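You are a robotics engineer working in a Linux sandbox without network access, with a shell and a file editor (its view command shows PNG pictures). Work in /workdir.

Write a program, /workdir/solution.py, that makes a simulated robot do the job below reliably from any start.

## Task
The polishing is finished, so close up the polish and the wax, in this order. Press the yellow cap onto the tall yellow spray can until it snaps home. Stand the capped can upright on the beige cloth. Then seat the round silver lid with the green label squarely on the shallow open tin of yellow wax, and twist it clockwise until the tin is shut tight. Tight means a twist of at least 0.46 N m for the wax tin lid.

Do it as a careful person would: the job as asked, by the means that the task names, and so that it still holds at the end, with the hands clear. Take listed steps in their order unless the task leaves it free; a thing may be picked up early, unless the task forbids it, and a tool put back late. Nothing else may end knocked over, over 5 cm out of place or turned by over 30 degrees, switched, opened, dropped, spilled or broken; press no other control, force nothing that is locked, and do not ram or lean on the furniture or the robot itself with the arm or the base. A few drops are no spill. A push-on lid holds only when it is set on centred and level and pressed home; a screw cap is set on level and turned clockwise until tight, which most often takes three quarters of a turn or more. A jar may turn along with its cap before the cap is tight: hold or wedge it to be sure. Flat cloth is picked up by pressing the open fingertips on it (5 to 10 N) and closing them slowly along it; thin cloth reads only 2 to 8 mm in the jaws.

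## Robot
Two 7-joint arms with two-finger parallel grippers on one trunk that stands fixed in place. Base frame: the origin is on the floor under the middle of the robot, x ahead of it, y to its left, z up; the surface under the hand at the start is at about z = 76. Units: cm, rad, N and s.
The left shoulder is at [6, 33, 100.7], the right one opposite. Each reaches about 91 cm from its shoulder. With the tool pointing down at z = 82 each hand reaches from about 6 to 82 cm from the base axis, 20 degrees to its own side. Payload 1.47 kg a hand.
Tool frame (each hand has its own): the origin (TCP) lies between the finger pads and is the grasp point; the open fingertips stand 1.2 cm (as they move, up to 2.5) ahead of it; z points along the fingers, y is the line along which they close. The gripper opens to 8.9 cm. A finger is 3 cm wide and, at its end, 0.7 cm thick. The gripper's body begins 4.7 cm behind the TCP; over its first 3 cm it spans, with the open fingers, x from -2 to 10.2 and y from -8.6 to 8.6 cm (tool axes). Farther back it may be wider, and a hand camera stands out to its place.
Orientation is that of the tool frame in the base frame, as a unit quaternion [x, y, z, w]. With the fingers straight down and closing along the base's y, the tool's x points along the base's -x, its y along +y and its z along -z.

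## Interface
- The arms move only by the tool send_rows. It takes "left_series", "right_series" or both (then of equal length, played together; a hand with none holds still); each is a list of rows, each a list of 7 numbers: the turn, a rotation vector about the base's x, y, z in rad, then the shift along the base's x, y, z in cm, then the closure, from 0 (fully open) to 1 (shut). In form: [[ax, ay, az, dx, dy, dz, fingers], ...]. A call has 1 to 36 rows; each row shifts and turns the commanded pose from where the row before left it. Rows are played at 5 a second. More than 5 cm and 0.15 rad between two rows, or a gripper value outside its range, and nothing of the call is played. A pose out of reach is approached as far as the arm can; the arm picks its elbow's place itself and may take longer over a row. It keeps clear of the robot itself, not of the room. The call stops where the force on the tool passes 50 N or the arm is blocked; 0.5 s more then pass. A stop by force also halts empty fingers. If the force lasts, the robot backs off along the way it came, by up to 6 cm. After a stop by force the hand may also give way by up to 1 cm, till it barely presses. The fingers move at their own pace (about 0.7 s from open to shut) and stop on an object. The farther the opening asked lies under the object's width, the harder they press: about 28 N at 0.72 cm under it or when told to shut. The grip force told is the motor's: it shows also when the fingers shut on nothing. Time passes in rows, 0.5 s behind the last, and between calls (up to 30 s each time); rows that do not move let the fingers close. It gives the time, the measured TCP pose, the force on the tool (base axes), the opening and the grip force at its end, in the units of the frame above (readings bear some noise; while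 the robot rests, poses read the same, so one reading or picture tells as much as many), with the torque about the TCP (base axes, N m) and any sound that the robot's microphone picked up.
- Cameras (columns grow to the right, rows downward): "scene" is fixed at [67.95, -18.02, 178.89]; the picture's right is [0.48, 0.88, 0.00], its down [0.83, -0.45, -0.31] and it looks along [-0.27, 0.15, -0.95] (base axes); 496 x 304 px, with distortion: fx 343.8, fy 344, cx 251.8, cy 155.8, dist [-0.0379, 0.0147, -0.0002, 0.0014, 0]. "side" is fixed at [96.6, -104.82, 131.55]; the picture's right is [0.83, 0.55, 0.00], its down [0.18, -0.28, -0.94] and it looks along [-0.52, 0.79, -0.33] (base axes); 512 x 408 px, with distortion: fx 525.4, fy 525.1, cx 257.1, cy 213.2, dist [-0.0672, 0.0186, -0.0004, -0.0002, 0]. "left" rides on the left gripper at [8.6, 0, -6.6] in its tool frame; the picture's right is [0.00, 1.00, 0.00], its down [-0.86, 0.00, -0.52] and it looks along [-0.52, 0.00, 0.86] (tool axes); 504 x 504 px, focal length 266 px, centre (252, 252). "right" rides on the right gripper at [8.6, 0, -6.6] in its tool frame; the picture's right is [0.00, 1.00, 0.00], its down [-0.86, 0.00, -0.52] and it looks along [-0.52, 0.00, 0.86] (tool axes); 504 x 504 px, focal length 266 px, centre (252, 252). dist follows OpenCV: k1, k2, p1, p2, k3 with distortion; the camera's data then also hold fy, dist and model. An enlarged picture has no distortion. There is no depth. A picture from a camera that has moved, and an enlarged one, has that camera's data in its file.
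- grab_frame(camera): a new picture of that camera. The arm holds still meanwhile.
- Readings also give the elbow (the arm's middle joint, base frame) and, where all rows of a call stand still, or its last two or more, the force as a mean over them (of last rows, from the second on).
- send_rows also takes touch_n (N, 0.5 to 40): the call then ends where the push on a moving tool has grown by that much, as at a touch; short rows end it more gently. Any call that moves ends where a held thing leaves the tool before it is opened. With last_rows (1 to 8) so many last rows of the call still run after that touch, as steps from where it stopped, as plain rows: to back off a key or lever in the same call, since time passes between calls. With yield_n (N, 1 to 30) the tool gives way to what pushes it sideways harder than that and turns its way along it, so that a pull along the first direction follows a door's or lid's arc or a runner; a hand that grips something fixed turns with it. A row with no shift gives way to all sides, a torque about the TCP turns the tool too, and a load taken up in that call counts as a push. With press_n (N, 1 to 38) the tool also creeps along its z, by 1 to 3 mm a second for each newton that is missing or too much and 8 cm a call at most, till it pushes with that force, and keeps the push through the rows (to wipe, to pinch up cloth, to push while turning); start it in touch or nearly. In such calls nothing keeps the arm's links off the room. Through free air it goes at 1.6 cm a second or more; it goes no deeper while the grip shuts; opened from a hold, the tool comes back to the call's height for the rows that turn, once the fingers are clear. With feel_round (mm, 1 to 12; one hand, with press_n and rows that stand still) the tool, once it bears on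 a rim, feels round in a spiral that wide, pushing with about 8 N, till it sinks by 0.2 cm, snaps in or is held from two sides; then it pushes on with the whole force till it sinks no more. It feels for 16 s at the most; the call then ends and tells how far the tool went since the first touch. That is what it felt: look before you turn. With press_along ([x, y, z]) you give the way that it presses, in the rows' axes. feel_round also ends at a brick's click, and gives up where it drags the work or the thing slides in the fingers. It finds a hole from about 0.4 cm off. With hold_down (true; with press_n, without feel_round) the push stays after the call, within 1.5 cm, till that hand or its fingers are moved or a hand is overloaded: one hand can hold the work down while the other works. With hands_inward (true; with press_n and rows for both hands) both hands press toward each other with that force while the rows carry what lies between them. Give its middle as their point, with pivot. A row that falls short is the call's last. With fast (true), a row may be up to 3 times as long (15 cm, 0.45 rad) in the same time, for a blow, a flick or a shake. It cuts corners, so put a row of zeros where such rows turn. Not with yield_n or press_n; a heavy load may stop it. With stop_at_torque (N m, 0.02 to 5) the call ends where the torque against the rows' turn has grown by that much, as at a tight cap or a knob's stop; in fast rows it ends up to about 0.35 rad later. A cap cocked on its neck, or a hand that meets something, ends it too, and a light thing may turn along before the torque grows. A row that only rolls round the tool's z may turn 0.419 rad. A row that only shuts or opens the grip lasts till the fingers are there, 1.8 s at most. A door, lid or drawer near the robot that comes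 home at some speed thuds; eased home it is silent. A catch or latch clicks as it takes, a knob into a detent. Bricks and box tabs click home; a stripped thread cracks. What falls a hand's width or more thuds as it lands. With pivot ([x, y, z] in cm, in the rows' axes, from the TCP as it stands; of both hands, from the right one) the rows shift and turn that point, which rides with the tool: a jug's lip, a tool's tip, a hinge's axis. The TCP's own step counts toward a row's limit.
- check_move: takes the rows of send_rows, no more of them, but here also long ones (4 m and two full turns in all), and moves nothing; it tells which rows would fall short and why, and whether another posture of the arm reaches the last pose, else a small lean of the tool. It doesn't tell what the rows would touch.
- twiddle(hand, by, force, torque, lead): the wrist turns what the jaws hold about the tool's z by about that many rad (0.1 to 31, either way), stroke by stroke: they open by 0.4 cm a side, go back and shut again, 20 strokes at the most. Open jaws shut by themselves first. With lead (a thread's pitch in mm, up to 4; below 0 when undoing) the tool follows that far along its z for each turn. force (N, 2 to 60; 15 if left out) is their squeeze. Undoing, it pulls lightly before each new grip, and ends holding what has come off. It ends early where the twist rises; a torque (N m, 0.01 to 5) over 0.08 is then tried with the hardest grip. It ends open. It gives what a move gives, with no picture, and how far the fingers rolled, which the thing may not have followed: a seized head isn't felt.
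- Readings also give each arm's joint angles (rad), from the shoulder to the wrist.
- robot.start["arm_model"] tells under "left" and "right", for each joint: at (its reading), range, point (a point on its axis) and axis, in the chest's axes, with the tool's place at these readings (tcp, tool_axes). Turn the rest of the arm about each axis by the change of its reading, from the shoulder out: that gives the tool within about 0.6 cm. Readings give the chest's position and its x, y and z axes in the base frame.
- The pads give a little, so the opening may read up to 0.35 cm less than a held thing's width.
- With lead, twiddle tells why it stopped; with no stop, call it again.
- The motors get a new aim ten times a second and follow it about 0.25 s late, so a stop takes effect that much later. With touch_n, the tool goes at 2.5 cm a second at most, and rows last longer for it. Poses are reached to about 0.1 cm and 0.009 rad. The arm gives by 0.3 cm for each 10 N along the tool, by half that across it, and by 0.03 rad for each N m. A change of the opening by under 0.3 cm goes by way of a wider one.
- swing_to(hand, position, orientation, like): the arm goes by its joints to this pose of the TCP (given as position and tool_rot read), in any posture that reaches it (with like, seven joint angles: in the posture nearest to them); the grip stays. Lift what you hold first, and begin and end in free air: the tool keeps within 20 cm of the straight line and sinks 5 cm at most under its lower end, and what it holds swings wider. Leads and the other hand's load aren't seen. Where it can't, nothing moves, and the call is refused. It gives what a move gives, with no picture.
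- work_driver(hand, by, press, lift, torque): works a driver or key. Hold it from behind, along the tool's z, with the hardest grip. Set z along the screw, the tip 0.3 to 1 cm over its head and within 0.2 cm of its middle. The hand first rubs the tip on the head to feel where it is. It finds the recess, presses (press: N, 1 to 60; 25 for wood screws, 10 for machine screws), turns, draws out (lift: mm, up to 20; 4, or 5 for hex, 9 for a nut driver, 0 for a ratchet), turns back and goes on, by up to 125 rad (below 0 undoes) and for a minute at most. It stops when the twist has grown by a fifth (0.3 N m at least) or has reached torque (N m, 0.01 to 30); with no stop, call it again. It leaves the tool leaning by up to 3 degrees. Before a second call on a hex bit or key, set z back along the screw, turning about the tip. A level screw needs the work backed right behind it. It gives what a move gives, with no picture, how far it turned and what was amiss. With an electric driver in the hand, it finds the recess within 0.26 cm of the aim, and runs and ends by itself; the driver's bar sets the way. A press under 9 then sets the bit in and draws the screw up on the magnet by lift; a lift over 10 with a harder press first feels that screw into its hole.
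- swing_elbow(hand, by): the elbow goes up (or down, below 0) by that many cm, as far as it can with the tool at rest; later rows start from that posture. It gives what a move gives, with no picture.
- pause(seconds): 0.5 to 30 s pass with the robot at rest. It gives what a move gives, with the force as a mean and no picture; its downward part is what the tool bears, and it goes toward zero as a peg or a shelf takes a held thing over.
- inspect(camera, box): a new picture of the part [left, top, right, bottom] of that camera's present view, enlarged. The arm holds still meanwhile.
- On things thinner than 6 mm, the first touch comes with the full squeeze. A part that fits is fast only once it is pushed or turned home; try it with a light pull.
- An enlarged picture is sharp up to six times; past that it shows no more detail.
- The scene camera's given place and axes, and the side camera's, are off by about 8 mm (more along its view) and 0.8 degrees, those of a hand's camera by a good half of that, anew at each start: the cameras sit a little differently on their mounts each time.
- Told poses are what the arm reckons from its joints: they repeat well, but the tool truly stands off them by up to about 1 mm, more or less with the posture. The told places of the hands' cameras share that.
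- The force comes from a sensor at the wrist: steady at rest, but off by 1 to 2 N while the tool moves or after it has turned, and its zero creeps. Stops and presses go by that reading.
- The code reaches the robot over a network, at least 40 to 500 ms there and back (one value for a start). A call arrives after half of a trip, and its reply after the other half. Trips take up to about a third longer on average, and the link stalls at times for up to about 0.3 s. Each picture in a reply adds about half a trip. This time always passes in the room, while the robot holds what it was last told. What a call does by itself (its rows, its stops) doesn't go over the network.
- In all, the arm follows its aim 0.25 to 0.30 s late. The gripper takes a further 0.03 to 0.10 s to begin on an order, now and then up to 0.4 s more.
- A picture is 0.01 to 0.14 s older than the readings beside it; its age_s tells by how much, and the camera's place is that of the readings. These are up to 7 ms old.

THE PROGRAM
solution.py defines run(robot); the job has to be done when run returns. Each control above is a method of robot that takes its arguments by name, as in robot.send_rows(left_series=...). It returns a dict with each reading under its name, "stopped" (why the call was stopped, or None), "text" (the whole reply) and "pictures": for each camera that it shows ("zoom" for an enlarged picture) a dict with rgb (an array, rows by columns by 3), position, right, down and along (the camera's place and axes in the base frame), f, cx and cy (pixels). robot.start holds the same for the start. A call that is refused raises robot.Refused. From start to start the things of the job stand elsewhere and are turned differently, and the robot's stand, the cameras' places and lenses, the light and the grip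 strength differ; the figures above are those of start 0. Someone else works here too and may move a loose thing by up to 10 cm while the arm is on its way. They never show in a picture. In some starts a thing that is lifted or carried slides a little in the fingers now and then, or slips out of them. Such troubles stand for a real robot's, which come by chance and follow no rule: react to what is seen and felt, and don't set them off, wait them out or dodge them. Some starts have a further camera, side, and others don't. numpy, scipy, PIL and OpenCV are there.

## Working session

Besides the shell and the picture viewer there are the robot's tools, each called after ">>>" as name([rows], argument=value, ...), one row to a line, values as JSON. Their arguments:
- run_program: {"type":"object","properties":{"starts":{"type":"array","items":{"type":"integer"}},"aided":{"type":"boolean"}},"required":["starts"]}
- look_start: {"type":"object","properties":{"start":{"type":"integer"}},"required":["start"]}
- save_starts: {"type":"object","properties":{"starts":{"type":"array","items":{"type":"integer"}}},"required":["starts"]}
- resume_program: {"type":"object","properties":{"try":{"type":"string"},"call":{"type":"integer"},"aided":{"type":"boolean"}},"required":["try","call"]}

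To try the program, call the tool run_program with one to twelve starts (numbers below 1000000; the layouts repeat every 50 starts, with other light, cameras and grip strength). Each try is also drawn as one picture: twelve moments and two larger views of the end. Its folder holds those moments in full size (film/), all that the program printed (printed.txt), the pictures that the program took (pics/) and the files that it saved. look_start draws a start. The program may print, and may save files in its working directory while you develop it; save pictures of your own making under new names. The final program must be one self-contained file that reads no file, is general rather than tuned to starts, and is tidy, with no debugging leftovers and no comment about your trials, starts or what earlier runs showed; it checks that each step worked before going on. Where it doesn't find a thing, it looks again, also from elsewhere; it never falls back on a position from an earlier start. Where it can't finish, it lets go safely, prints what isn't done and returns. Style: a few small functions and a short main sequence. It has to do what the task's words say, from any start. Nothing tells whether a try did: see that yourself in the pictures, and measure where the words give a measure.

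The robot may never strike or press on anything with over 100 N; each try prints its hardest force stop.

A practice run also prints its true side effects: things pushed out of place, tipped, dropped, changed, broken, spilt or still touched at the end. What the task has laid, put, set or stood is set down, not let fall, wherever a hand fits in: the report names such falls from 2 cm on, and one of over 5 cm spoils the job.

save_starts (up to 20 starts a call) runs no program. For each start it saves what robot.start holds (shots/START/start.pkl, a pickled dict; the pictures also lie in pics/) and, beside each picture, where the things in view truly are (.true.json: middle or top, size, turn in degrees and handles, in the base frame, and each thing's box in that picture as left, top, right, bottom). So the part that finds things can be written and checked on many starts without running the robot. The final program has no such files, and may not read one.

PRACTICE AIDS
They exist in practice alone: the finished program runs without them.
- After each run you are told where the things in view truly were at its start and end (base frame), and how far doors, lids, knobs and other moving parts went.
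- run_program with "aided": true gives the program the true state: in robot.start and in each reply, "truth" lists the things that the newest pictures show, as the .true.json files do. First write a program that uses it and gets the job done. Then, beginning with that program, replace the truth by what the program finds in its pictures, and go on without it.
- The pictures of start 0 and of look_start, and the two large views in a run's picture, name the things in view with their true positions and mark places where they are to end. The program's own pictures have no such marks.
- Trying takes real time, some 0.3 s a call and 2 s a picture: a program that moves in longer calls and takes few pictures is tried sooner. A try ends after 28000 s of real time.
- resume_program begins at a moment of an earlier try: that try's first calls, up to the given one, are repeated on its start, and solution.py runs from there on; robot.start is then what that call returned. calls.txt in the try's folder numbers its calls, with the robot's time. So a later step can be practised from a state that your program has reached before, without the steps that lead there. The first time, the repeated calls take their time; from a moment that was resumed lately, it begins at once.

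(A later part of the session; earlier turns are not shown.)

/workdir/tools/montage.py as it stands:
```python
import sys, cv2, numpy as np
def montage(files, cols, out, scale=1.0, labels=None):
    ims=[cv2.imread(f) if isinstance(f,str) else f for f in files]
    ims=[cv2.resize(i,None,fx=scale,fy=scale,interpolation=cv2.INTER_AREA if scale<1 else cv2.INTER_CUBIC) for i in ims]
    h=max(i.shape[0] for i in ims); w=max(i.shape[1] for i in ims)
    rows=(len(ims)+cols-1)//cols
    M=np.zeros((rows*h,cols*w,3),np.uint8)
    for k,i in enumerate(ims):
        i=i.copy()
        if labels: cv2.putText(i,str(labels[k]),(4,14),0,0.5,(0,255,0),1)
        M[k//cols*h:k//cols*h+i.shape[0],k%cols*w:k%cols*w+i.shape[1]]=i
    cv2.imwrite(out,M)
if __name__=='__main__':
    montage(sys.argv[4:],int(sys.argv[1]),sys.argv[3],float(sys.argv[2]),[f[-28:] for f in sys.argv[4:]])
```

View /workdir/view/m_scene.png

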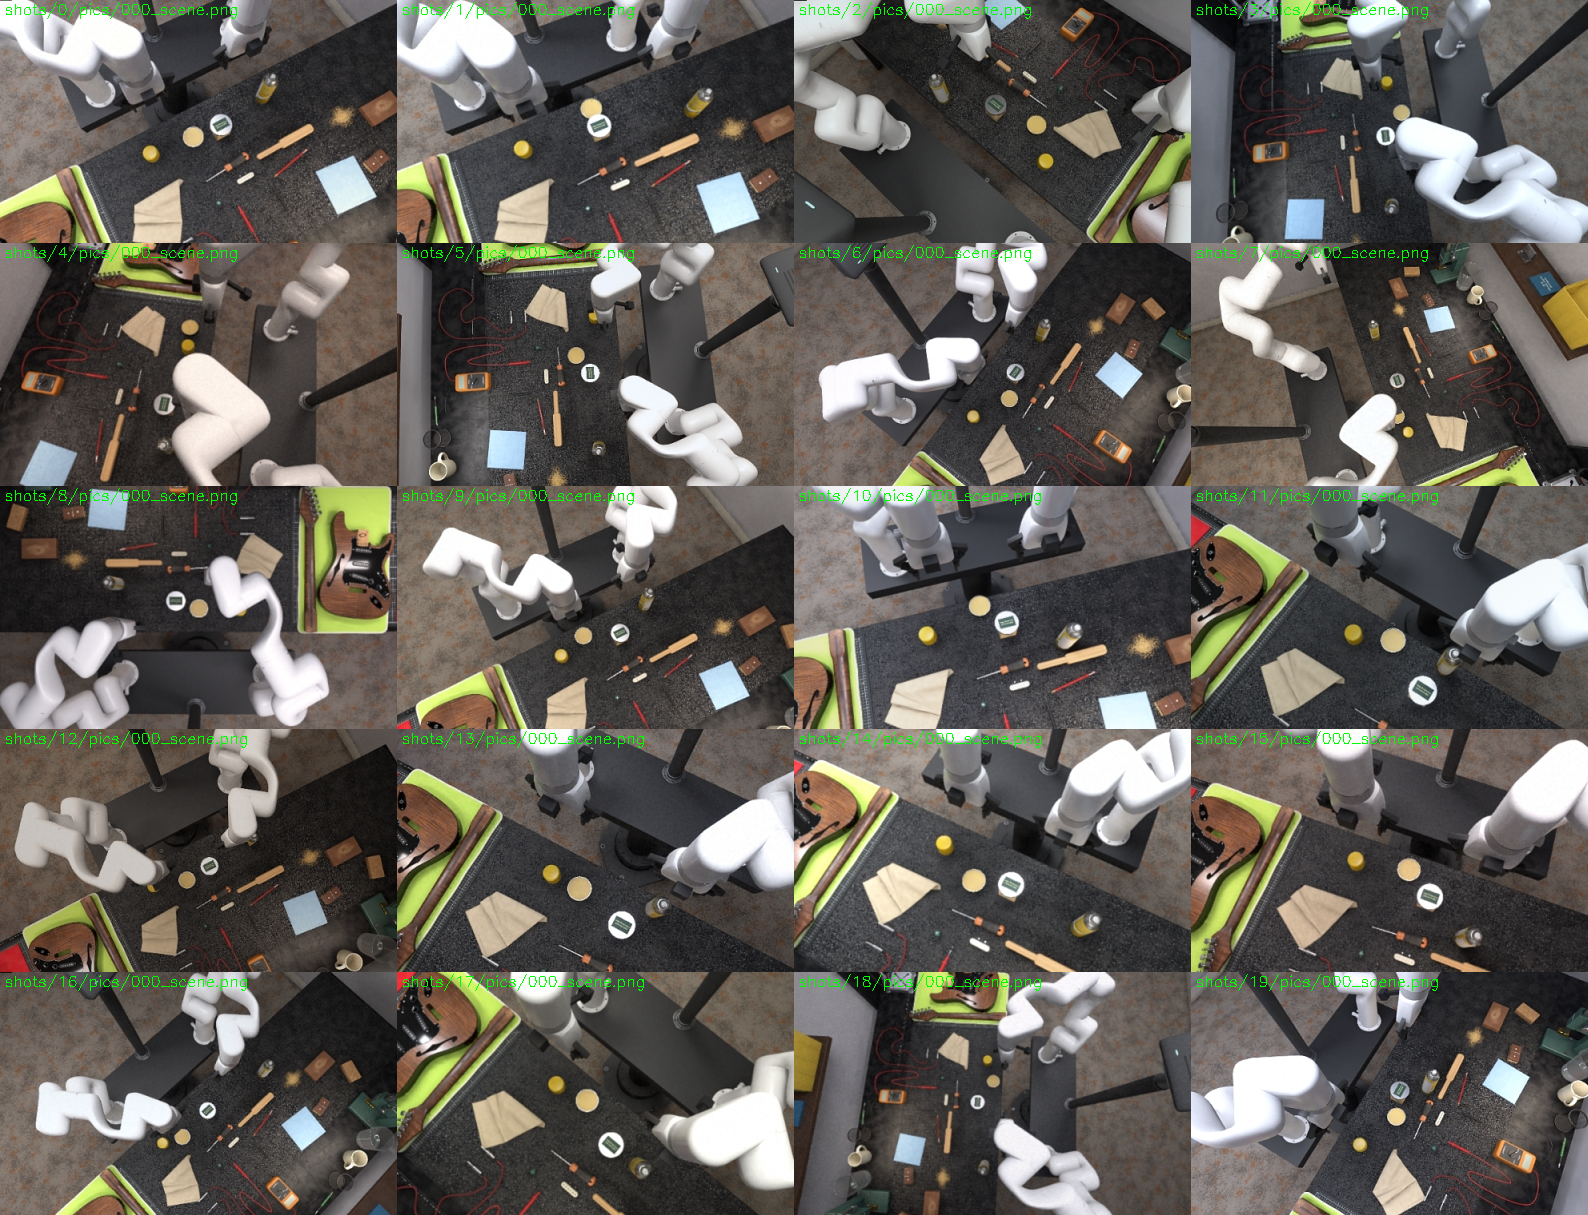

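View /workdir/view/m_right.png

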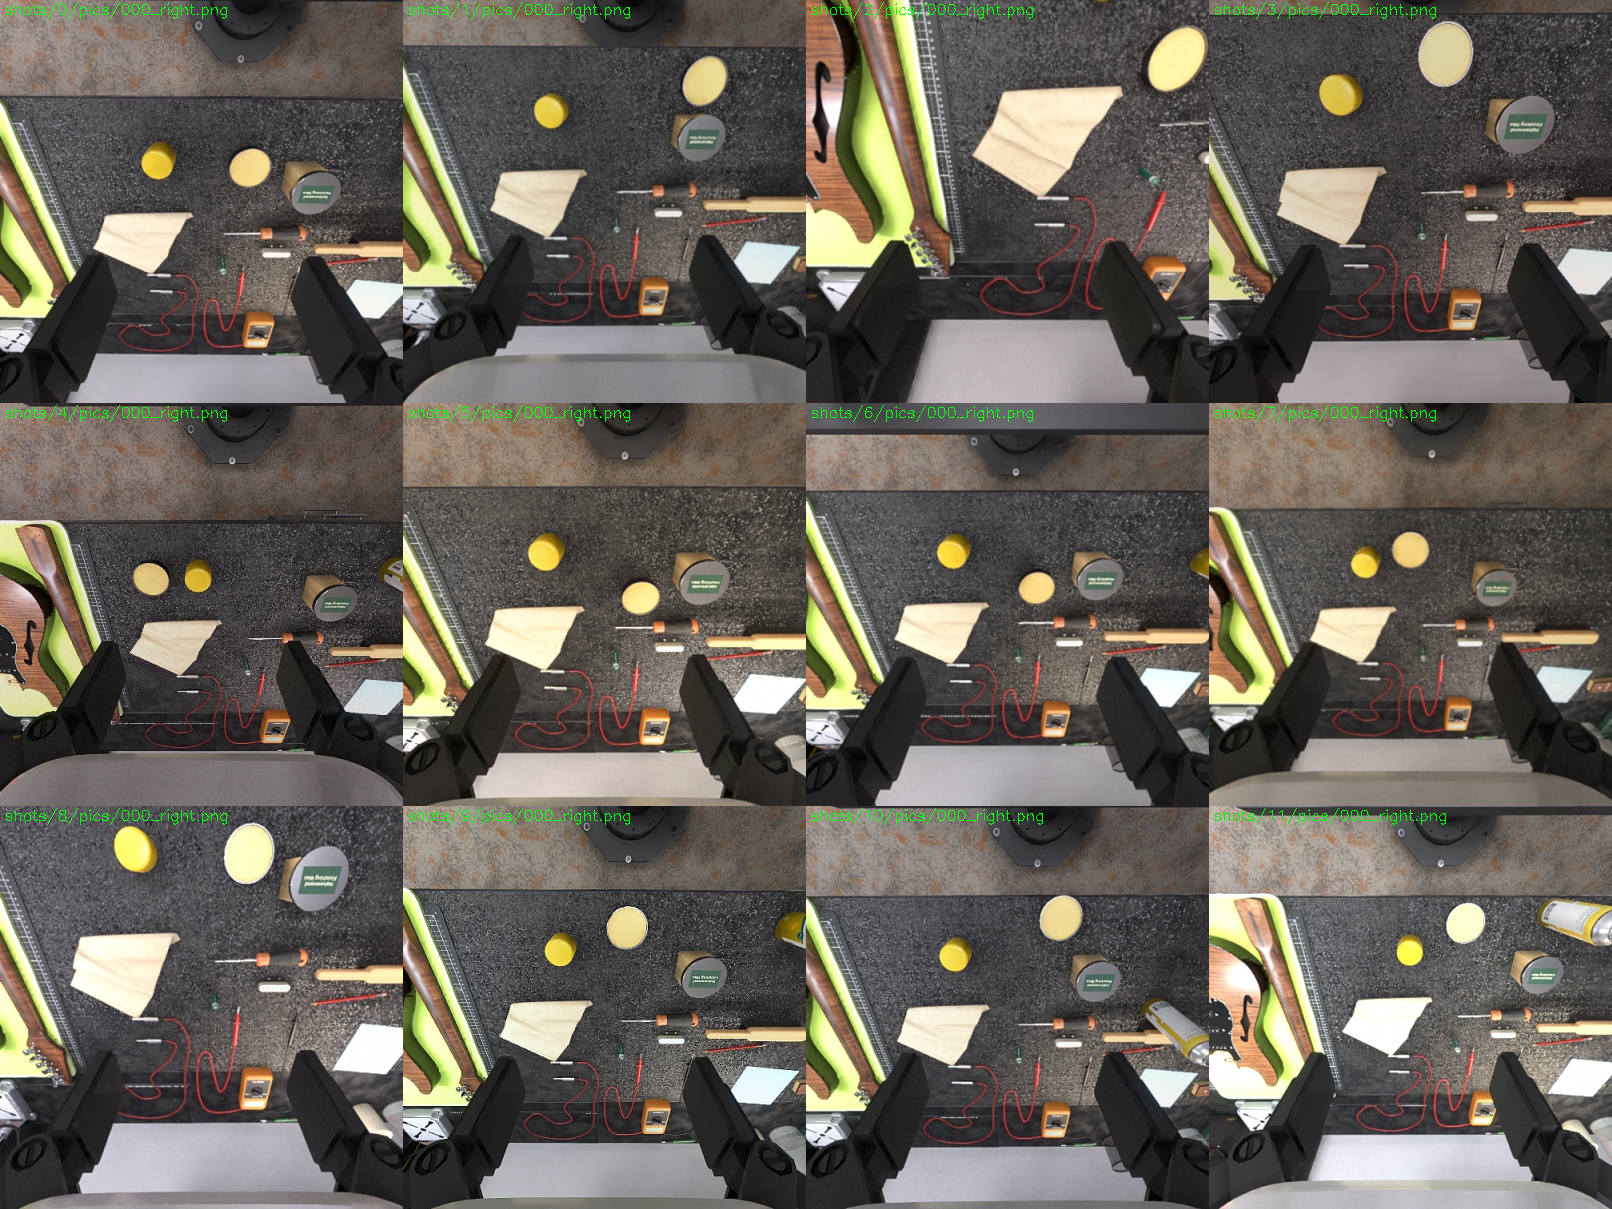

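```bash
cd /workdir && cat > tools/base.py <<'E'
import time, pickle
import numpy as np, cv2
from scipy.spatial.transform import Rotation as Rot

DOWN = Rot.from_quat([0, 1, 0, 0])
def down(yaw=0.0, pitch=0.0):
    return Rot.from_euler('z', yaw) * Rot.from_euler('y', pitch) * DOWN

class Hand:
    def __init__(s, robot, name):
        s.robot, s.name = robot, name
        s.take(robot.start)
        s.cp, s.cr = s.p.copy(), s.r
        s.closure = 0.0 if s.grip < 3 else 1.0
    def take(s, rep):
        n = s.name
        s.rep = rep
        s.p = np.array(rep[n + '_position']); s.r = Rot.from_quat(rep[n + '_tool_rot'])
        s.f = np.array(rep[n + '_contact_force']); s.t = np.array(rep[n + '_wrist_torque'])
        s.w = rep[n + '_gripper_width']; s.grip = rep[n + '_grasp_force']; s.q = np.array(rep[n + '_joint angles'])
        return rep
    def rows(s, rows, **kw):
        rep = s.take(s.robot.send_rows(**{s.name + '_series': [[float(v) for v in r] for r in rows]}, **kw))
        extra = [l for l in rep['text'].split('\n') if not l.startswith(('left_', 'right_', 'chest', 'time_s'))]
        print(s.name, 't', rep['time_s'], 'p', s.p, 'eul', np.round((s.r * DOWN.inv()).as_euler('ZYX'), 3), 'f', s.f, 'tq', s.t, 'w', s.w, 'g', s.grip, 'q', s.q, rep['stopped'], [e[:300] for e in extra if not e.startswith('truth')])
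        return rep
    def go(s, p=None, r=None, step=4.0, turn=0.14, closure=None, **kw):
        p = s.p if p is None else np.array(p, float); r = s.r if r is None else r
        if closure is not None: s.closure = closure
        d = p - s.p; a = (r * s.r.inv()).as_rotvec()
        n = int(max(1, np.ceil(np.linalg.norm(d) / step), np.ceil(np.linalg.norm(a) / turn)))
        rows = [[*(a / n), *(d / n), s.closure]] * n
        while rows:
            rep = s.rows(rows[:36], **kw); rows = rows[36:]
            if rep['stopped']: break
        return rep
    def jaws(s, c, n=1):
        s.closure = c
        return s.rows([[0] * 6 + [c]] * n)
    def look(s, tag=None):
        rep = s.robot.grab_frame(camera=s.name)
        if tag: pickle.dump(dict(pic=rep['pictures'][s.name], p=s.p, q=s.r.as_quat(), w=s.w, truth=rep.get('truth')), open(tag + '.pkl', 'wb'))
        return rep
def truth(rep):
    t = rep['truth']
    return {o['name']: o for o in (t['things'] if isinstance(t, dict) else t)}
E
cat tools/base.py > solution.py; cat >> solution.py <<'E'
def run(robot):
    print(robot.start['truth'])
    T = truth(robot.start)
    R, L = Hand(robot, 'right'), Hand(robot, 'left')
    can = np.array(T['furniture polish can']['centre']); cap = np.array(T['lid']['centre'])
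    tin = np.array(T['wax tin']['centre']); lid = np.array(T['wax tin lid']['centre']); cloth = np.array(T['polishing cloth']['centre'])
    t0 = time.time()
    rep = L.go([can[0] - 8, can[1] + 5, 102]); print(rep.keys(), rep['pictures'].keys(), rep['text'], time.time() - t0)
    rep = L.look('can1'); print(rep.keys(), rep['text'], time.time() - t0)
    L.go([can[0], can[1], 102]); L.look('can2')
    L.go([35, 40, 115])
    R.go([cap[0], cap[1], 88]); R.look('cap1')
    R.go([tin[0], tin[1], 92]); R.look('tin1')
    rep = robot.inspect(camera='right', box=[150, 100, 350, 300]); print(rep['text'], {k: (v if k != 'rgb' else v.shape) for k, v in rep['pictures']['zoom'].items()})
    R.go([lid[0], lid[1], 90]); R.look('lid1')
    R.go([cloth[0] - 3, cloth[1], 95]); R.look('cloth1')
    R.go([cloth[0] - 12, cloth[1], 88], down(0, -0.5)); R.look('cloth2')
    robot.inspect(camera='side', box=[230, 150, 400, 320])
    robot.inspect(camera='side', box=[260, 290, 420, 408])
    print(robot.check_move(right_series=[[0,0,0,10,60,0,0]])['text'])
    print({k:v for k,v in robot.check_move(right_series=[[0,0,0,-10,6,0,0]]).items()})
E
```

```text
(no output)
```

>>> run_program(starts=[0], aided=true)

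```text
start 0: the program ran to its end; ended at 22 s after 20 calls; force stops 0; side effects: none; picture: runs/002_start0/film.png
truly, at the start (base frame, cm): furniture polish can middle [41.1, 25.5, 85.7], turned 59.0 degrees; polishing cloth middle [61.6, -32.0, 76.8], its own corners [[55.5, -19.0, 76.1], [63.4, -34.1, 76.1], [65.8, -44.9, 76.1], [75.4, -30.9, 76.1]], 70% lying open; wax tin middle [42.7, -7.7, 77.1], turned 123.0 degrees; wax tin lid middle [45.0, 3.0, 83.5], turned -90.0 degrees; lid middle [41.0, -25.0, 78.6], turned -90.0 degrees; maple test block middle [45.0, 3.0, 79.5], turned -90.0 degrees; cross screwdriver middle [59.5, -3.0, 77.5], turned -86.0 degrees
truly, at the end (base frame, cm): furniture polish can middle [41.1, 25.5, 85.7], turned 59.0 degrees; polishing cloth middle [61.6, -32.0, 76.8], its own corners [[55.5, -19.0, 76.1], [63.4, -34.1, 76.1], [65.8, -44.9, 76.1], [75.4, -30.9, 76.1]], 70% lying open; wax tin middle [42.7, -7.7, 77.1], turned 123.0 degrees; lid middle [41.0, -25.0, 78.6], turned -90.0 degrees; guitar end jack plug middle [75.0, -28.0, 76.7], turned 179.0 degrees; guitar neck middle [63.9, -55.7, 78.7], turned -90.0 degrees; penlight battery middle [69.0, -11.5, 78.5], turned -90.0 degrees; cross screwdriver middle [59.5, -3.0, 77.5], turned -86.0 degrees; amp end jack plug middle [82.0, -28.0, 76.7], turned 178.0 degrees; wax tin lid middle [45.0, 3.0, 83.5], turned -90.0 degrees; maple test block middle [45.0, 3.0, 79.5], turned -90.0 degrees; spare pickup middle [65.5, 2.0, 76.8], turned -90.0 degrees; red test probe middle [77.5, -5.5, 76.5], turned -90.0 degrees; plush towel middle [63.1, -72.4, 76.6], its own corners [[31.2, -51.9, 76.5], [31.2, -92.1, 76.5], [94.9, -92.8, 76.4], [94.8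, -52.5, 76.4]], 100% lying open
truly, parts that move: first tuning key turns from 0 (shut) to 360 (open) degrees: 0 at the start, 0 to 0 on the way, 0 at the end; second tuning key turns from 0 (shut) to 360 (open) degrees: 0 at the start, 0 to 0 on the way, 0 at the end
2.3 cm and 0.0 rad; no clear posture reaches the last pose from here; it does with the tool turned by [0.454, 0.0, 0.244] rad about the base axes)
{'stopped': None, 'text': 'every row is in reach', 'every row is in reach': '', 'truth': [{'name': 'furniture polish can', 'centre': [41.1, 25.5, 85.7], 'size': [5.7, 5.7, 19.5], 'yaw': 59.0, 'tilt': 0, 'foot_top_z': [76.0, 95.5]}, {'name': 'polishing cloth', 'centre': [61.6, -32.0, 76.8], 'corners': [[75.4, -30.9, 76.1], [55.5, -19.0, 76.1], [54.9, -38.7, 76.9], [65.8, -44.9, 76.1]], 'top_z': 79.2, 'own_corners': [[55.5, -19.0, 76.1], [63.4, -34.1, 76.1], [65.8, -44.9, 76.1], [75.4, -30.9, 76.1]], 'lies_open': 0.7}, {'name': 'wax tin', 'centre': [42.7, -7.7, 77.1], 'size': [8.0, 8.0, 2.2], 'yaw': 123.0, 'tilt': 0, 'foot_top_z': [76.0, 78.2]}, {'name': 'lid', 'centre': [41.0, -25.0, 78.6], 'size': [5.7, 5.7, 5.2], 'yaw': -90.0, 'tilt': 0, 'foot_top_z': [76.0, 81.2]}, {'name': 'guitar end jack plug', 'centre': [75.0, -28.0, 76.7], 'size': [1.4, 1.4, 7.9], 'yaw': 179.0, 'tilt': 90, 'foot_top_z': [76.0, 77.4]}, {'name': 'guitar neck', 'centre': [63.9, -55.7, 78.7], 'size': [8.6, 66.6, 3.9], 'yaw': -90.0, 'tilt': 0, 'foot_top_z': [76.7, 80.7]}, {'name': 'penlight battery', 'centre': [69.0, -11.5, 78.5], 'size': [1.4, 1.4, 5.0], 'yaw': -90.0, 'tilt': 0, 'foot_top_z': [76.0, 81.0]}, {'name': 'cross screwdriver', 'centre': [59.5, -3.0, 77.5], 'size': [20.4, 3.4, 3.1], 'yaw': -86.0, 'tilt': 0, 'foot_top_z': [76.0, 79.1], 'handles': [[59.1, 2.6, 77.5]]}, {'name': 'amp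 end jack plug', 'centre': [82.0, -28.0, 76.7], 'size': [1.4, 1.4, 7.9], 'yaw': 178.0, 'tilt': 90, 'foot_top_z': [76.0, 77.4]}, {'name': 'wax tin lid', 'centre': [45.0, 3.0, 83.5], 'size': [8.6, 8.6, 1.1], 'yaw': -90.0, 'tilt': 0, 'foot_top_z': [83.0, 84.1]}, {'name': 'maple test block', 'centre': [45.0, 3.0, 79.5], 'size': [6.0, 6.0, 7.0], 'yaw': -90.0, 'tilt': 0, 'foot_top_z': [76.0, 83.0]}, {'name': 'spare pickup', 'centre': [65.5, 2.0, 76.8], 'size': [8.4, 3.3, 1.7], 'yaw': -90.0, 'tilt': 0, 'foot_top_z': [76.0, 77.7]}, {'name': 'red test probe', 'centre': [77.5, -5.5, 76.5], 'size': [1.8, 1.1, 12.0], 'yaw': -90.0, 'tilt': 90, 'foot_top_z': [76.0, 77.1]}, {'name': 'plush towel', 'centre': [63.1, -72.4, 76.6], 'corners': [[95.4, -92.5, 76.4], [95.4, -52.9, 76.4], [30.7, -52.3, 76.5], [30.7, -91.8, 76.4]], 'top_z': 77.2, 'own_corners': [[31.2, -51.9, 76.5], [31.2, -92.1, 76.5], [94.9, -92.8, 76.4], [94.8, -52.5, 76.4]], 'lies_open': 1.0}], 'pictures': {}}
```

```bash
cd /workdir && ls runs/002_start0 runs/002_start0/*/ && cat runs/002_start0/calls.txt | cut -c1-200 && tail -n +2 runs/002_start0/printed.txt | cut -c1-700
```

```text
runs/002_start0:
calls.txt
can1.pkl
can2.pkl
cap1.pkl
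cloth1.pkl
cloth2.pkl
film
film.png
lid1.pkl
pics
printed.txt
solution.py
tin1.pkl

runs/002_start0/film/:
00_0s.png
01_0s.png
02_7s.png
03_7s.png
04_7s.png
05_12s.png
06_12s.png
07_18s.png
08_18s.png
09_18s.png
10_22s.png
11_22s.png

runs/002_start0/pics/:
000_left.json
000_left.png
000_right.json
000_right.png
000_scene.json
000_scene.png
000_side.json
000_side.png
002_left.json
002_left.png
004_left.json
004_left.png
008_right.json
008_right.png
010_right.json
010_right.png
011_zoom.json
011_zoom.png
014_right.json
014_right.png
017_right.json
017_right.png
019_right.json
019_right.png
020_zoom.json
020_zoom.png
021_zoom.json
021_zoom.png
1 2.3 s send_rows
2 2.6 s grab_frame
3 4.1 s send_rows
4 4.4 s grab_frame
5 6.6 s send_rows
6 8.9 s send_rows
7 9.1 s grab_frame
8 11.2 s send_rows
9 11.5 s grab_frame
10 12.0 s inspect
11 13.6 s send_rows
12 13.9 s grab_frame
13 17.8 s send_rows
14 18.0 s grab_frame
15 20.3 s send_rows
16 20.6 s grab_frame
17 21.1 s inspect
18 21.6 s inspect
19 22.0 s check_move
20 22.3 s check_move
left t 2.3 p [ 33.06  30.5  102.  ] eul [ 0.     0.    -0.002] f [ 0.3 -0.2  0.1] tq [0.03 0.05 0.01] w 8.88 g 0.1 q [ 0.707 -0.822 -0.44   2.489 -0.319  1.433 -2.7  ] None ["left joints allow a turn about the tool's z of: [1.571, -6.283]"]
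dict_keys(['stopped', 'text', 'time_s', 'left_position', 'left_tool_rot', 'left_contact_force', 'left_wrist_torque', 'left_gripper_width', 'left_grasp_force', 'left_joint angles', 'left_elbow', 'right_position', 'right_tool_rot', 'right_contact_force', 'right_wrist_torque', 'right_gripper_width', 'right_grasp_force', 'right_joint angles', 'right_elbow', "left joints allow a turn about the tool's z of", 'chest position', 'chest axes', 'truth', 'pictures']) dict_keys([]) time_s: 2.3
left_position: [33.06, 30.5, 102.0]
left_tool_rot: [0.0, 1.0, -0.001, 0.0]
left_contact_force: [0.3, -0.2, 0.1]
left_wrist_torque: [0.03, 0.05, 0.01]
left_gripper_width: 8.88
left_grasp_force: 0.1
left_joint angles: [0.707, -0.822, -0.44, 2.489, -0.319, 1.433, -2.7]
left_elbow: [-6.37, 46.59, 124.09]
right_position: [35.35, -16.81, 110.87]
right_tool_rot: [0.0, 1.0, 0.0, 0.0]
right_contact_force: [-0.2, 0.1, 0.2]
right_wrist_torque: [-0.01, -0.04, -0.01]
right_gripper_width: 8.88
right_grasp_force: 0.0
right_joint angles: [1.187, -0.553, -0.482, 2.073, -0.246, 1.571, -2.374]
right_elbow: [3.99, -44.48, 128.1]
left joints allow a turn about the tool's z of: [1.571, -6.283]
chest position: [-0.01, 0.0, 100.68]
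chest axes: [[1.0, 0.0001, 0.0], [-0.0001, 1.0, 0.0001], [0.0, -0.0001, 1.0]] 1.9115183353424072
dict_keys(['stopped', 'text', 'taken', 'truth', 'pictures']) taken 3.1059327125549316
left t 4.1 p [ 41.22  25.44 102.  ] eul [0.    0.004 0.002] f [ 0.2 -0.1  0.3] tq [0.01 0.01 0.  ] w 8.88 g 0.1 q [ 0.829 -0.464 -0.515  2.271 -0.23   1.295 -2.714] None ["left joints allow a turn about the tool's z of: [1.396, -6.283]"]
left t 6.6 p [ 34.89  40.01 115.04] eul [-0.002 -0.002 -0.002] f [ 0.3 -0.2  0.1] tq [ 0.02  0.04 -0.01] w 8.88 g 0.0 q [ 0.775 -0.756 -0.571  1.998 -0.387  1.794 -2.897] None ["left joints allow a turn about the tool's z of: [1.222, -6.283]"]
right t 8.9 p [ 41.07 -25.02  87.96] eul [0.    0.004 0.   ] f [-0.5  0.   0.1] tq [ 0.   -0.08  0.  ] w 8.88 g 0.1 q [ 1.14  -0.382 -0.906  2.548 -0.389  0.88  -2.613] None ["right joints allow a turn about the tool's z of: [5.934, -0.873]"]
right t 11.2 p [42.65 -7.65 92.06] eul [ 0.     0.    -0.002] f [-0.1  0.2 -0.1] tq [-0.03 -0.01 -0.01] w 8.88 g 0.1 q [ 1.377 -0.035 -0.766  2.208 -0.03   0.958 -2.513] None ["right joints allow a turn about the tool's z of: [5.585, -0.524]"]
2.52 times; it has an f, cx and cy of its own {'position': array([34.09, -7.72, 98.73]), 'right': array([ 7.e-04,  1.e+00, -5.e-04]), 'down': array([ 8.563e-01, -3.000e-04,  5.165e-01]), 'along': array([ 5.165e-01, -8.000e-04, -8.563e-01]), 'f': 670.5, 'cx': 257.0, 'cy': 383.0, 'age_s': 0.138, 'rgb': (504, 504, 3)}
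right t 13.6 p [45.08  3.01 90.  ] eul [-0.002 -0.    -0.002] f [ 0.2 -0.2  0. ] tq [ 0.02  0.01 -0.01] w 8.88 g 0.0 q [ 1.381  0.346 -0.703  1.888  0.262  1.004 -2.578] None ["right joints allow a turn about the tool's z of: [6.109, -0.524]"]
right t 17.8 p [ 58.47 -31.97  94.97] eul [0. 0. 0.] f [-0.1  0.1  0. ] tq [-0.01 -0.02  0.  ] w 8.88 g 0.0 q [-0.326  0.209  0.375  1.848 -0.086  1.098 -3.06 ] None ["right joints allow a turn about the tool's z of: [6.109, 0.0]"]
right t 20.3 p [ 49.64 -31.96  88.02] eul [-0.003 -0.503  0.003] f [-0.1 -0.1 -0.2] tq [ 0.   -0.02  0.01] w 8.88 g 0.1 q [-2.279  0.264  2.166  2.674 -0.904  0.178 -2.433] None ["right joints allow a turn about the tool's z of: [5.934, -0.873]"]
right hand would fall short: row 1 (row 1: the arm is stretched; short by 2.3 cm and 0.0 rad; no clear posture reaches the last pose from here; it does with the tool turned by [0.454, 0.0, 0.244] rad about the base axes)
{'stopped': None, 'text': 'every row is in reach', 'every row is in reach': '', 'truth': [{'name': 'furniture polish can', 'centre': [41.1, 25.5, 85.7], 'size': [5.7, 5.7, 19.5], 'yaw': 59.0, 'tilt': 0, 'foot_top_z': [76.0, 95.5]}, {'name': 'polishing cloth', 'centre': [61.6, -32.0, 76.8], 'corners': [[75.4, -30.9, 76.1], [55.5, -19.0, 76.1], [54.9, -38.7, 76.9], [65.8, -44.9, 76.1]], 'top_z': 79.2, 'own_corners': [[55.5, -19.0, 76.1], [63.4, -34.1, 76.1], [65.8, -44.9, 76.1], [75.4, -30.9, 76.1]], 'lies_open': 0.7}, {'name': 'wax tin', 'centre': [42.7, -7.7, 77.1], 'size': [8.0, 8.0, 2.2], 'yaw': 123.0, 'tilt': 0, 'foot_top_z': [76.0, 78.2]}, {'name': 'lid', 'centre': [41.0, -25.0, 78.6], '
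```

View /workdir/runs/002_start0/film.png

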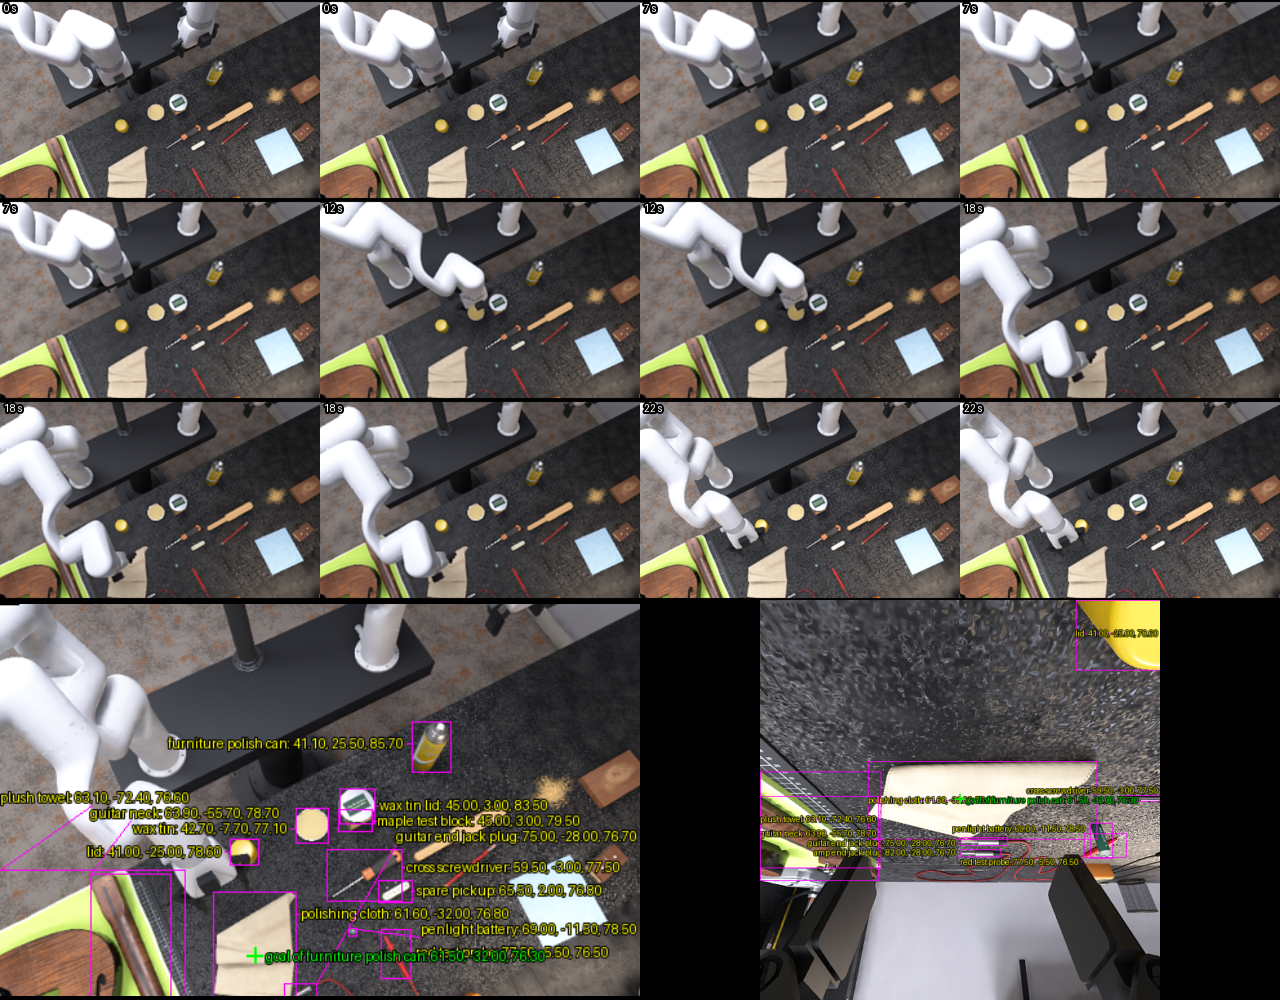

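```bash
cd /workdir && python3 tools/montage.py 4 0.9 view/a.png $(ls runs/002_start0/pics/0[012][0-9]*.png | grep -v 000_)
```

```text
(no output)
```

View /workdir/view/a.png

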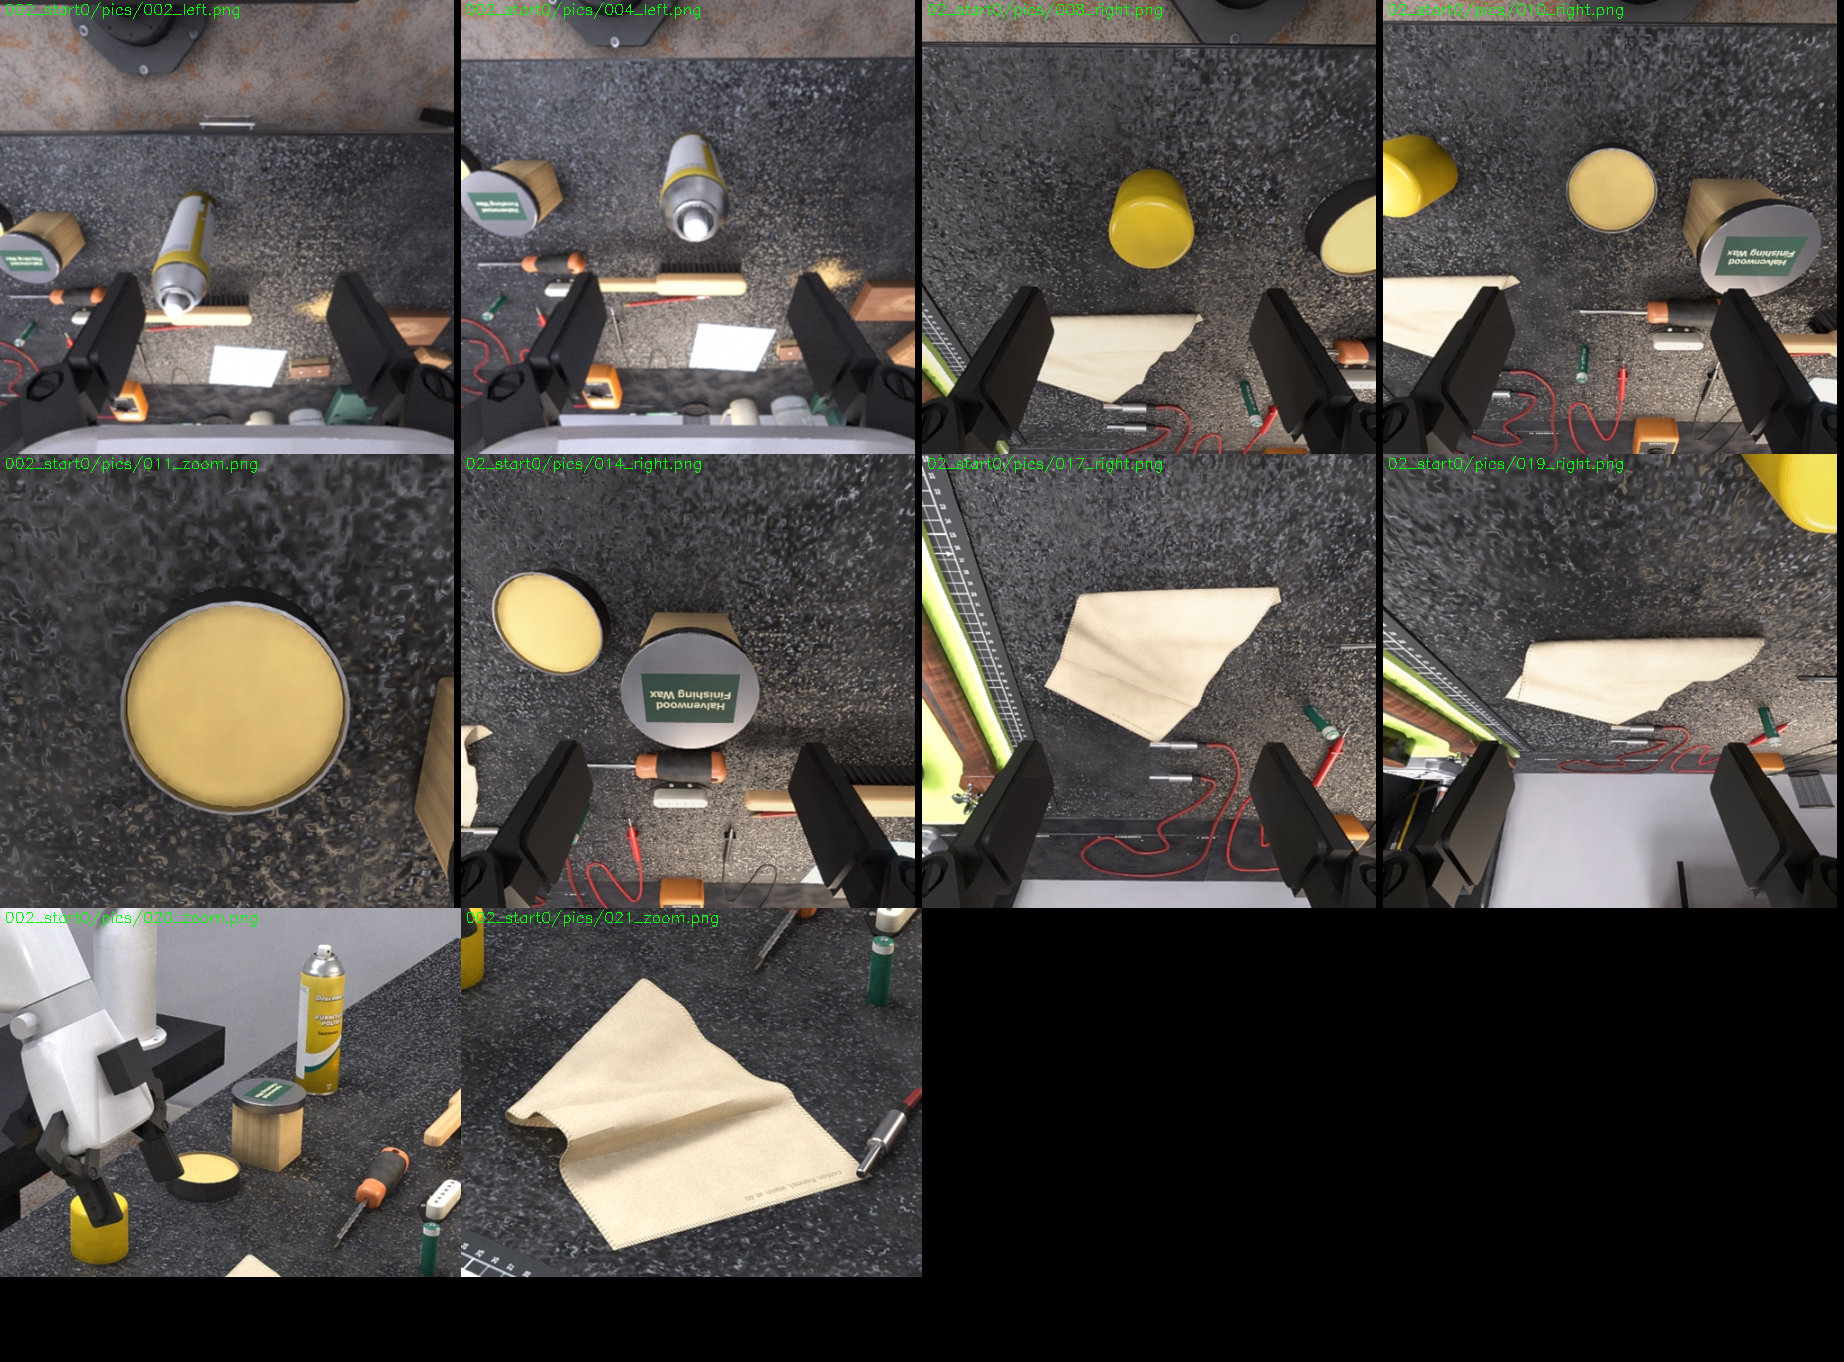

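```bash
cd /workdir && sed -i "s/if not l.startswith(('left_', 'right_', 'chest', 'time_s'))/if not l.startswith(('left_', 'right_', 'chest', 'time_s', 'left joints', 'right joints'))/" tools/base.py && cat tools/base.py > solution.py; cat >> solution.py <<'E'
def zoom(robot, p, half=30, cam='side'):
    c = robot.start['pictures'][cam]; d = np.array(p) - c['position']
    u = c['cx'] + c['f'] * (d @ c['right']) / (d @ c['along']); v = c['cy'] + c['f'] * (d @ c['down']) / (d @ c['along'])
    rep = robot.inspect(camera=cam, box=[int(u - half), int(v - half), int(u + half), int(v + half)])
    for o in rep['truth']:
        if o['name'] in ('furniture polish can', 'lid', 'wax tin', 'wax tin lid'): print('    ', o['name'], o['centre'], o['yaw'], o['tilt'], o['foot_top_z'])
    return rep
def run(robot):
    T = truth(robot.start)
    R, L = Hand(robot, 'right'), Hand(robot, 'left')
    can = np.array(T['furniture polish can']['centre']); cap = np.array(T['lid']['centre'])
    tin = np.array(T['wax tin']['centre']); lid = np.array(T['wax tin lid']['centre']); cloth = np.array(T['polishing cloth']['centre'])
    L.go([30, 60, 115])
    R.go([cap[0], cap[1], 88], down(0)); R.go([cap[0], cap[1], 78.8], step=2); R.go([cap[0], cap[1], 78.8])
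    R.jaws(1)
    zoom(robot, cap, 40); R.look('held_cap')
    R.go([cap[0], cap[1], 101]); R.go([can[0], can[1], 101], down(0)); R.go([can[0], can[1], 99], down(0)); R.go([can[0], can[1], 99], down(0))
    zoom(robot, R.p, 40); R.look('over_can')
    R.go([can[0], can[1], 92], step=0.3, touch_n=3)
    zoom(robot, R.p, 40)
    for k in range(14):
        rep = R.rows([[0, 0, 0, 0, 0, -0.12, 1], [0, 0, 0, 0, 0, 0, 1], [0, 0, 0, 0, 0, 0, 1]])
        if abs(R.f[2]) > 38: break
    zoom(robot, R.p, 40)
    for k in range(8):
        rep = R.rows([[0, 0, 0, 0, 0, 0.3, 1], [0, 0, 0, 0, 0, 0, 1], [0, 0, 0, 0, 0, 0, 1]])
    R.go(R.p + [0, 0, 11], step=2)
    zoom(robot, R.p - [0, 0, 8], 60)
    R.go([66, -34, R.p[2]], down(-0.8), step=3)
    R.go([66, -34, 98], step=2)
    R.go([66, -34, 92], step=0.3, touch_n=6)
    R.jaws(1, 3)
    zoom(robot, R.p - [0, 0, 8], 65)
    R.jaws(0); R.go(R.p + [0, 0, 9], step=2)
    zoom(robot, [66, -34, 86], 65)
    R.go([lid[0], lid[1], R.p[2]], down(0))
    R.go([lid[0], lid[1], 87], down(0)); R.go([lid[0], lid[1], 86], down(0));  R.go([lid[0], lid[1], 86], down(0)); R.look('over_lid')
    R.go([lid[0], lid[1], 84.0], step=0.3, touch_n=3)
    R.look('at_lid'); zoom(robot, lid, 40)
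    R.jaws(1); R.look('held_lid'); zoom(robot, lid, 40)
    R.go(R.p + [0, 0, 2], step=1)
    R.go([tin[0], tin[1], R.p[2]], down(-1.57), step=1)
    zoom(robot, R.p, 40)
E
```

```text
(no output)
```

>>> run_program(starts=[0], aided=true)

```text
start 0: the program ran to its end; ended at 93 s after 62 calls; force stops 0; side effects: maple block was pushed out of place; picture: runs/003_start0/film.png
truly, at the start (base frame, cm): furniture polish can middle [41.1, 25.5, 85.7], turned 59.0 degrees; polishing cloth middle [61.6, -32.0, 76.8], its own corners [[55.5, -19.0, 76.1], [63.4, -34.1, 76.1], [65.8, -44.9, 76.1], [75.4, -30.9, 76.1]], 70% lying open; wax tin middle [42.7, -7.7, 77.1], turned 123.0 degrees; wax tin lid middle [45.0, 3.0, 83.5], turned -90.0 degrees; lid middle [41.0, -25.0, 78.6], turned -90.0 degrees; maple test block middle [45.0, 3.0, 79.5], turned -90.0 degrees; cross screwdriver middle [59.5, -3.0, 77.5], turned -86.0 degrees
truly, at the end (base frame, cm): furniture polish can middle [66.0, -34.1, 85.8], turned 13.0 degrees; polishing cloth middle [61.1, -31.5, 76.5], its own corners [[55.9, -18.0, 76.1], [61.9, -33.9, 76.1], [67.2, -44.9, 76.1], [75.3, -30.0, 76.1]], 76% lying open; wax tin middle [41.8, -8.7, 77.1], turned 125.0 degrees; wax tin lid middle [41.9, -4.0, 81.4], turned -131.0 degrees; maple test block middle [45.6, -1.8, 79.5], turned -148.0 degrees; cross screwdriver middle [59.5, -3.0, 77.5], turned -86.0 degrees; spare pickup middle [65.5, 2.0, 76.8], turned -90.0 degrees; penlight battery middle [69.0, -11.5, 78.5], turned -90.0 degrees; lid middle [66.0, -34.1, 95.0], turned -136.0 degrees; red test probe middle [77.5, -5.5, 76.5], turned -90.0 degrees; guitar end jack plug middle [75.0, -28.0, 76.7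], turned 179.0 degrees; bench brush middle [61.8, 21.9, 78.3], turned -90.0 degrees; pencil middle [69.5, 20.5, 76.4], turned -81.0 degrees; black test probe middle [77.5, 9.5, 76.5], turned -90.0 degrees
0 0 [92.4, 97.6]
     wax tin lid [44.4, -2.6, 83.0] -153.0 12 [81.5, 84.5]
right t 78.3 p [ 44.93   2.96 104.14] eul [-0.002  0.002 -0.002] f [-0.5  0.1 -0.3] tq [-0.01 -0.07  0.  ] w 8.88 g 0.0 q [ 1.052  0.188 -0.344  1.607  0.065  1.36  -2.438] None []
right t 80.2 p [45.05  3.   86.96] eul [-0.004 -0.004 -0.002] f [-0.2  0.1 -0.5] tq [-0.02 -0.01  0.01] w 8.88 g 0.0 q [ 1.073  0.328 -0.354  1.936  0.138  0.901 -2.489] None []
right t 81.2 p [45.    3.04 86.08] eul [0.006 0.002 0.004] f [-0.5 -0.2  0.1] tq [ 0.03 -0.07  0.01] w 8.88 g 0.1 q [ 1.107  0.346 -0.393  1.944  0.175  0.881 -2.524] None []
right t 82.2 p [44.97  2.99 85.96] eul [-0.004 -0.006  0.   ] f [-0.4 -0.2 -0.2] tq [ 0.02 -0.05  0.01] w 8.88 g 0.1 q [ 1.112  0.346 -0.394  1.95   0.166  0.873 -2.506] None []
right t 84.5 p [44.96  3.01 85.18] eul [-0.004 -0.006 -0.002] f [-0.5 -0.2  0.4] tq [-0.04 -0.04 -0.02] w 8.88 g 0.1 q [ 1.105  0.36  -0.386  1.957  0.169  0.857 -2.508] stopped in row 5 (right hand): the force on the tool changed by as much as was asked; the commanded pose now lies on the row's line, as far along as the tool got ["stopped in row 5 (right hand): the force on the tool changed by as much as was asked; the commanded pose now lies on the row's line, as far along as the tool got"]
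     furniture polish can [66.0, -34.1, 85.8] 13.0 0 [76.1, 95.6]
     wax tin [41.8, -8.7, 77.1] 125.0 0 [76.0, 78.2]
     wax tin lid [44.4, -2.6, 83.0] -153.0 12 [81.5, 84.5]
     lid [66.0, -34.1, 95.0] -136.0 0 [92.4, 97.6]
right t 87.2 p [45.48  3.51 86.79] eul [-0.004 -0.024  0.016] f [ 0.9  2.5 21.4] tq [-0.03 -0.37  0.03] w 0.0 g 23.2 q [ 1.108  0.34  -0.391  1.939  0.161  0.866 -2.501] None []
     furniture polish can [66.0, -34.1, 85.8] 13.0 0 [76.1, 95.6]
     wax tin [41.8, -8.7, 77.1] 125.0 0 [76.0, 78.2]
     wax tin lid [44.9, 1.5, 84.4] -154.0 24 [81.8, 87.0]
     lid [66.0, -34.1, 95.0] -136.0 0 [92.4, 97.6]
right t 89.3 p [44.92  3.   87.15] eul [-0.004 -0.002 -0.004] f [0.2 0.2 0.1] tq [-0.04  0.03 -0.01] w 0.0 g 22.0 q [ 1.103  0.328 -0.386  1.936  0.148  0.908 -2.494] None []
right t 92.6 p [42.74 -7.77 87.11] eul [-1.571  0.     0.003] f [0.7 0.1 0.1] tq [ 0.    0.11 -0.01] w 0.0 g 22.5 q [ 1.159  0.061 -0.56   2.278  0.044  0.812 -1.002] None []
     furniture polish can [66.0, -34.1, 85.8] 13.0 0 [76.1, 95.6]
     wax tin [41.8, -8.7, 77.1] 125.0 0 [76.0, 78.2]
     wax tin lid [41.9, -4.0, 81.4] -131.0 43 [77.5, 85.4]
     lid [66.0, -34.1, 95.0] -136.0 0 [92.4, 97.6]
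```

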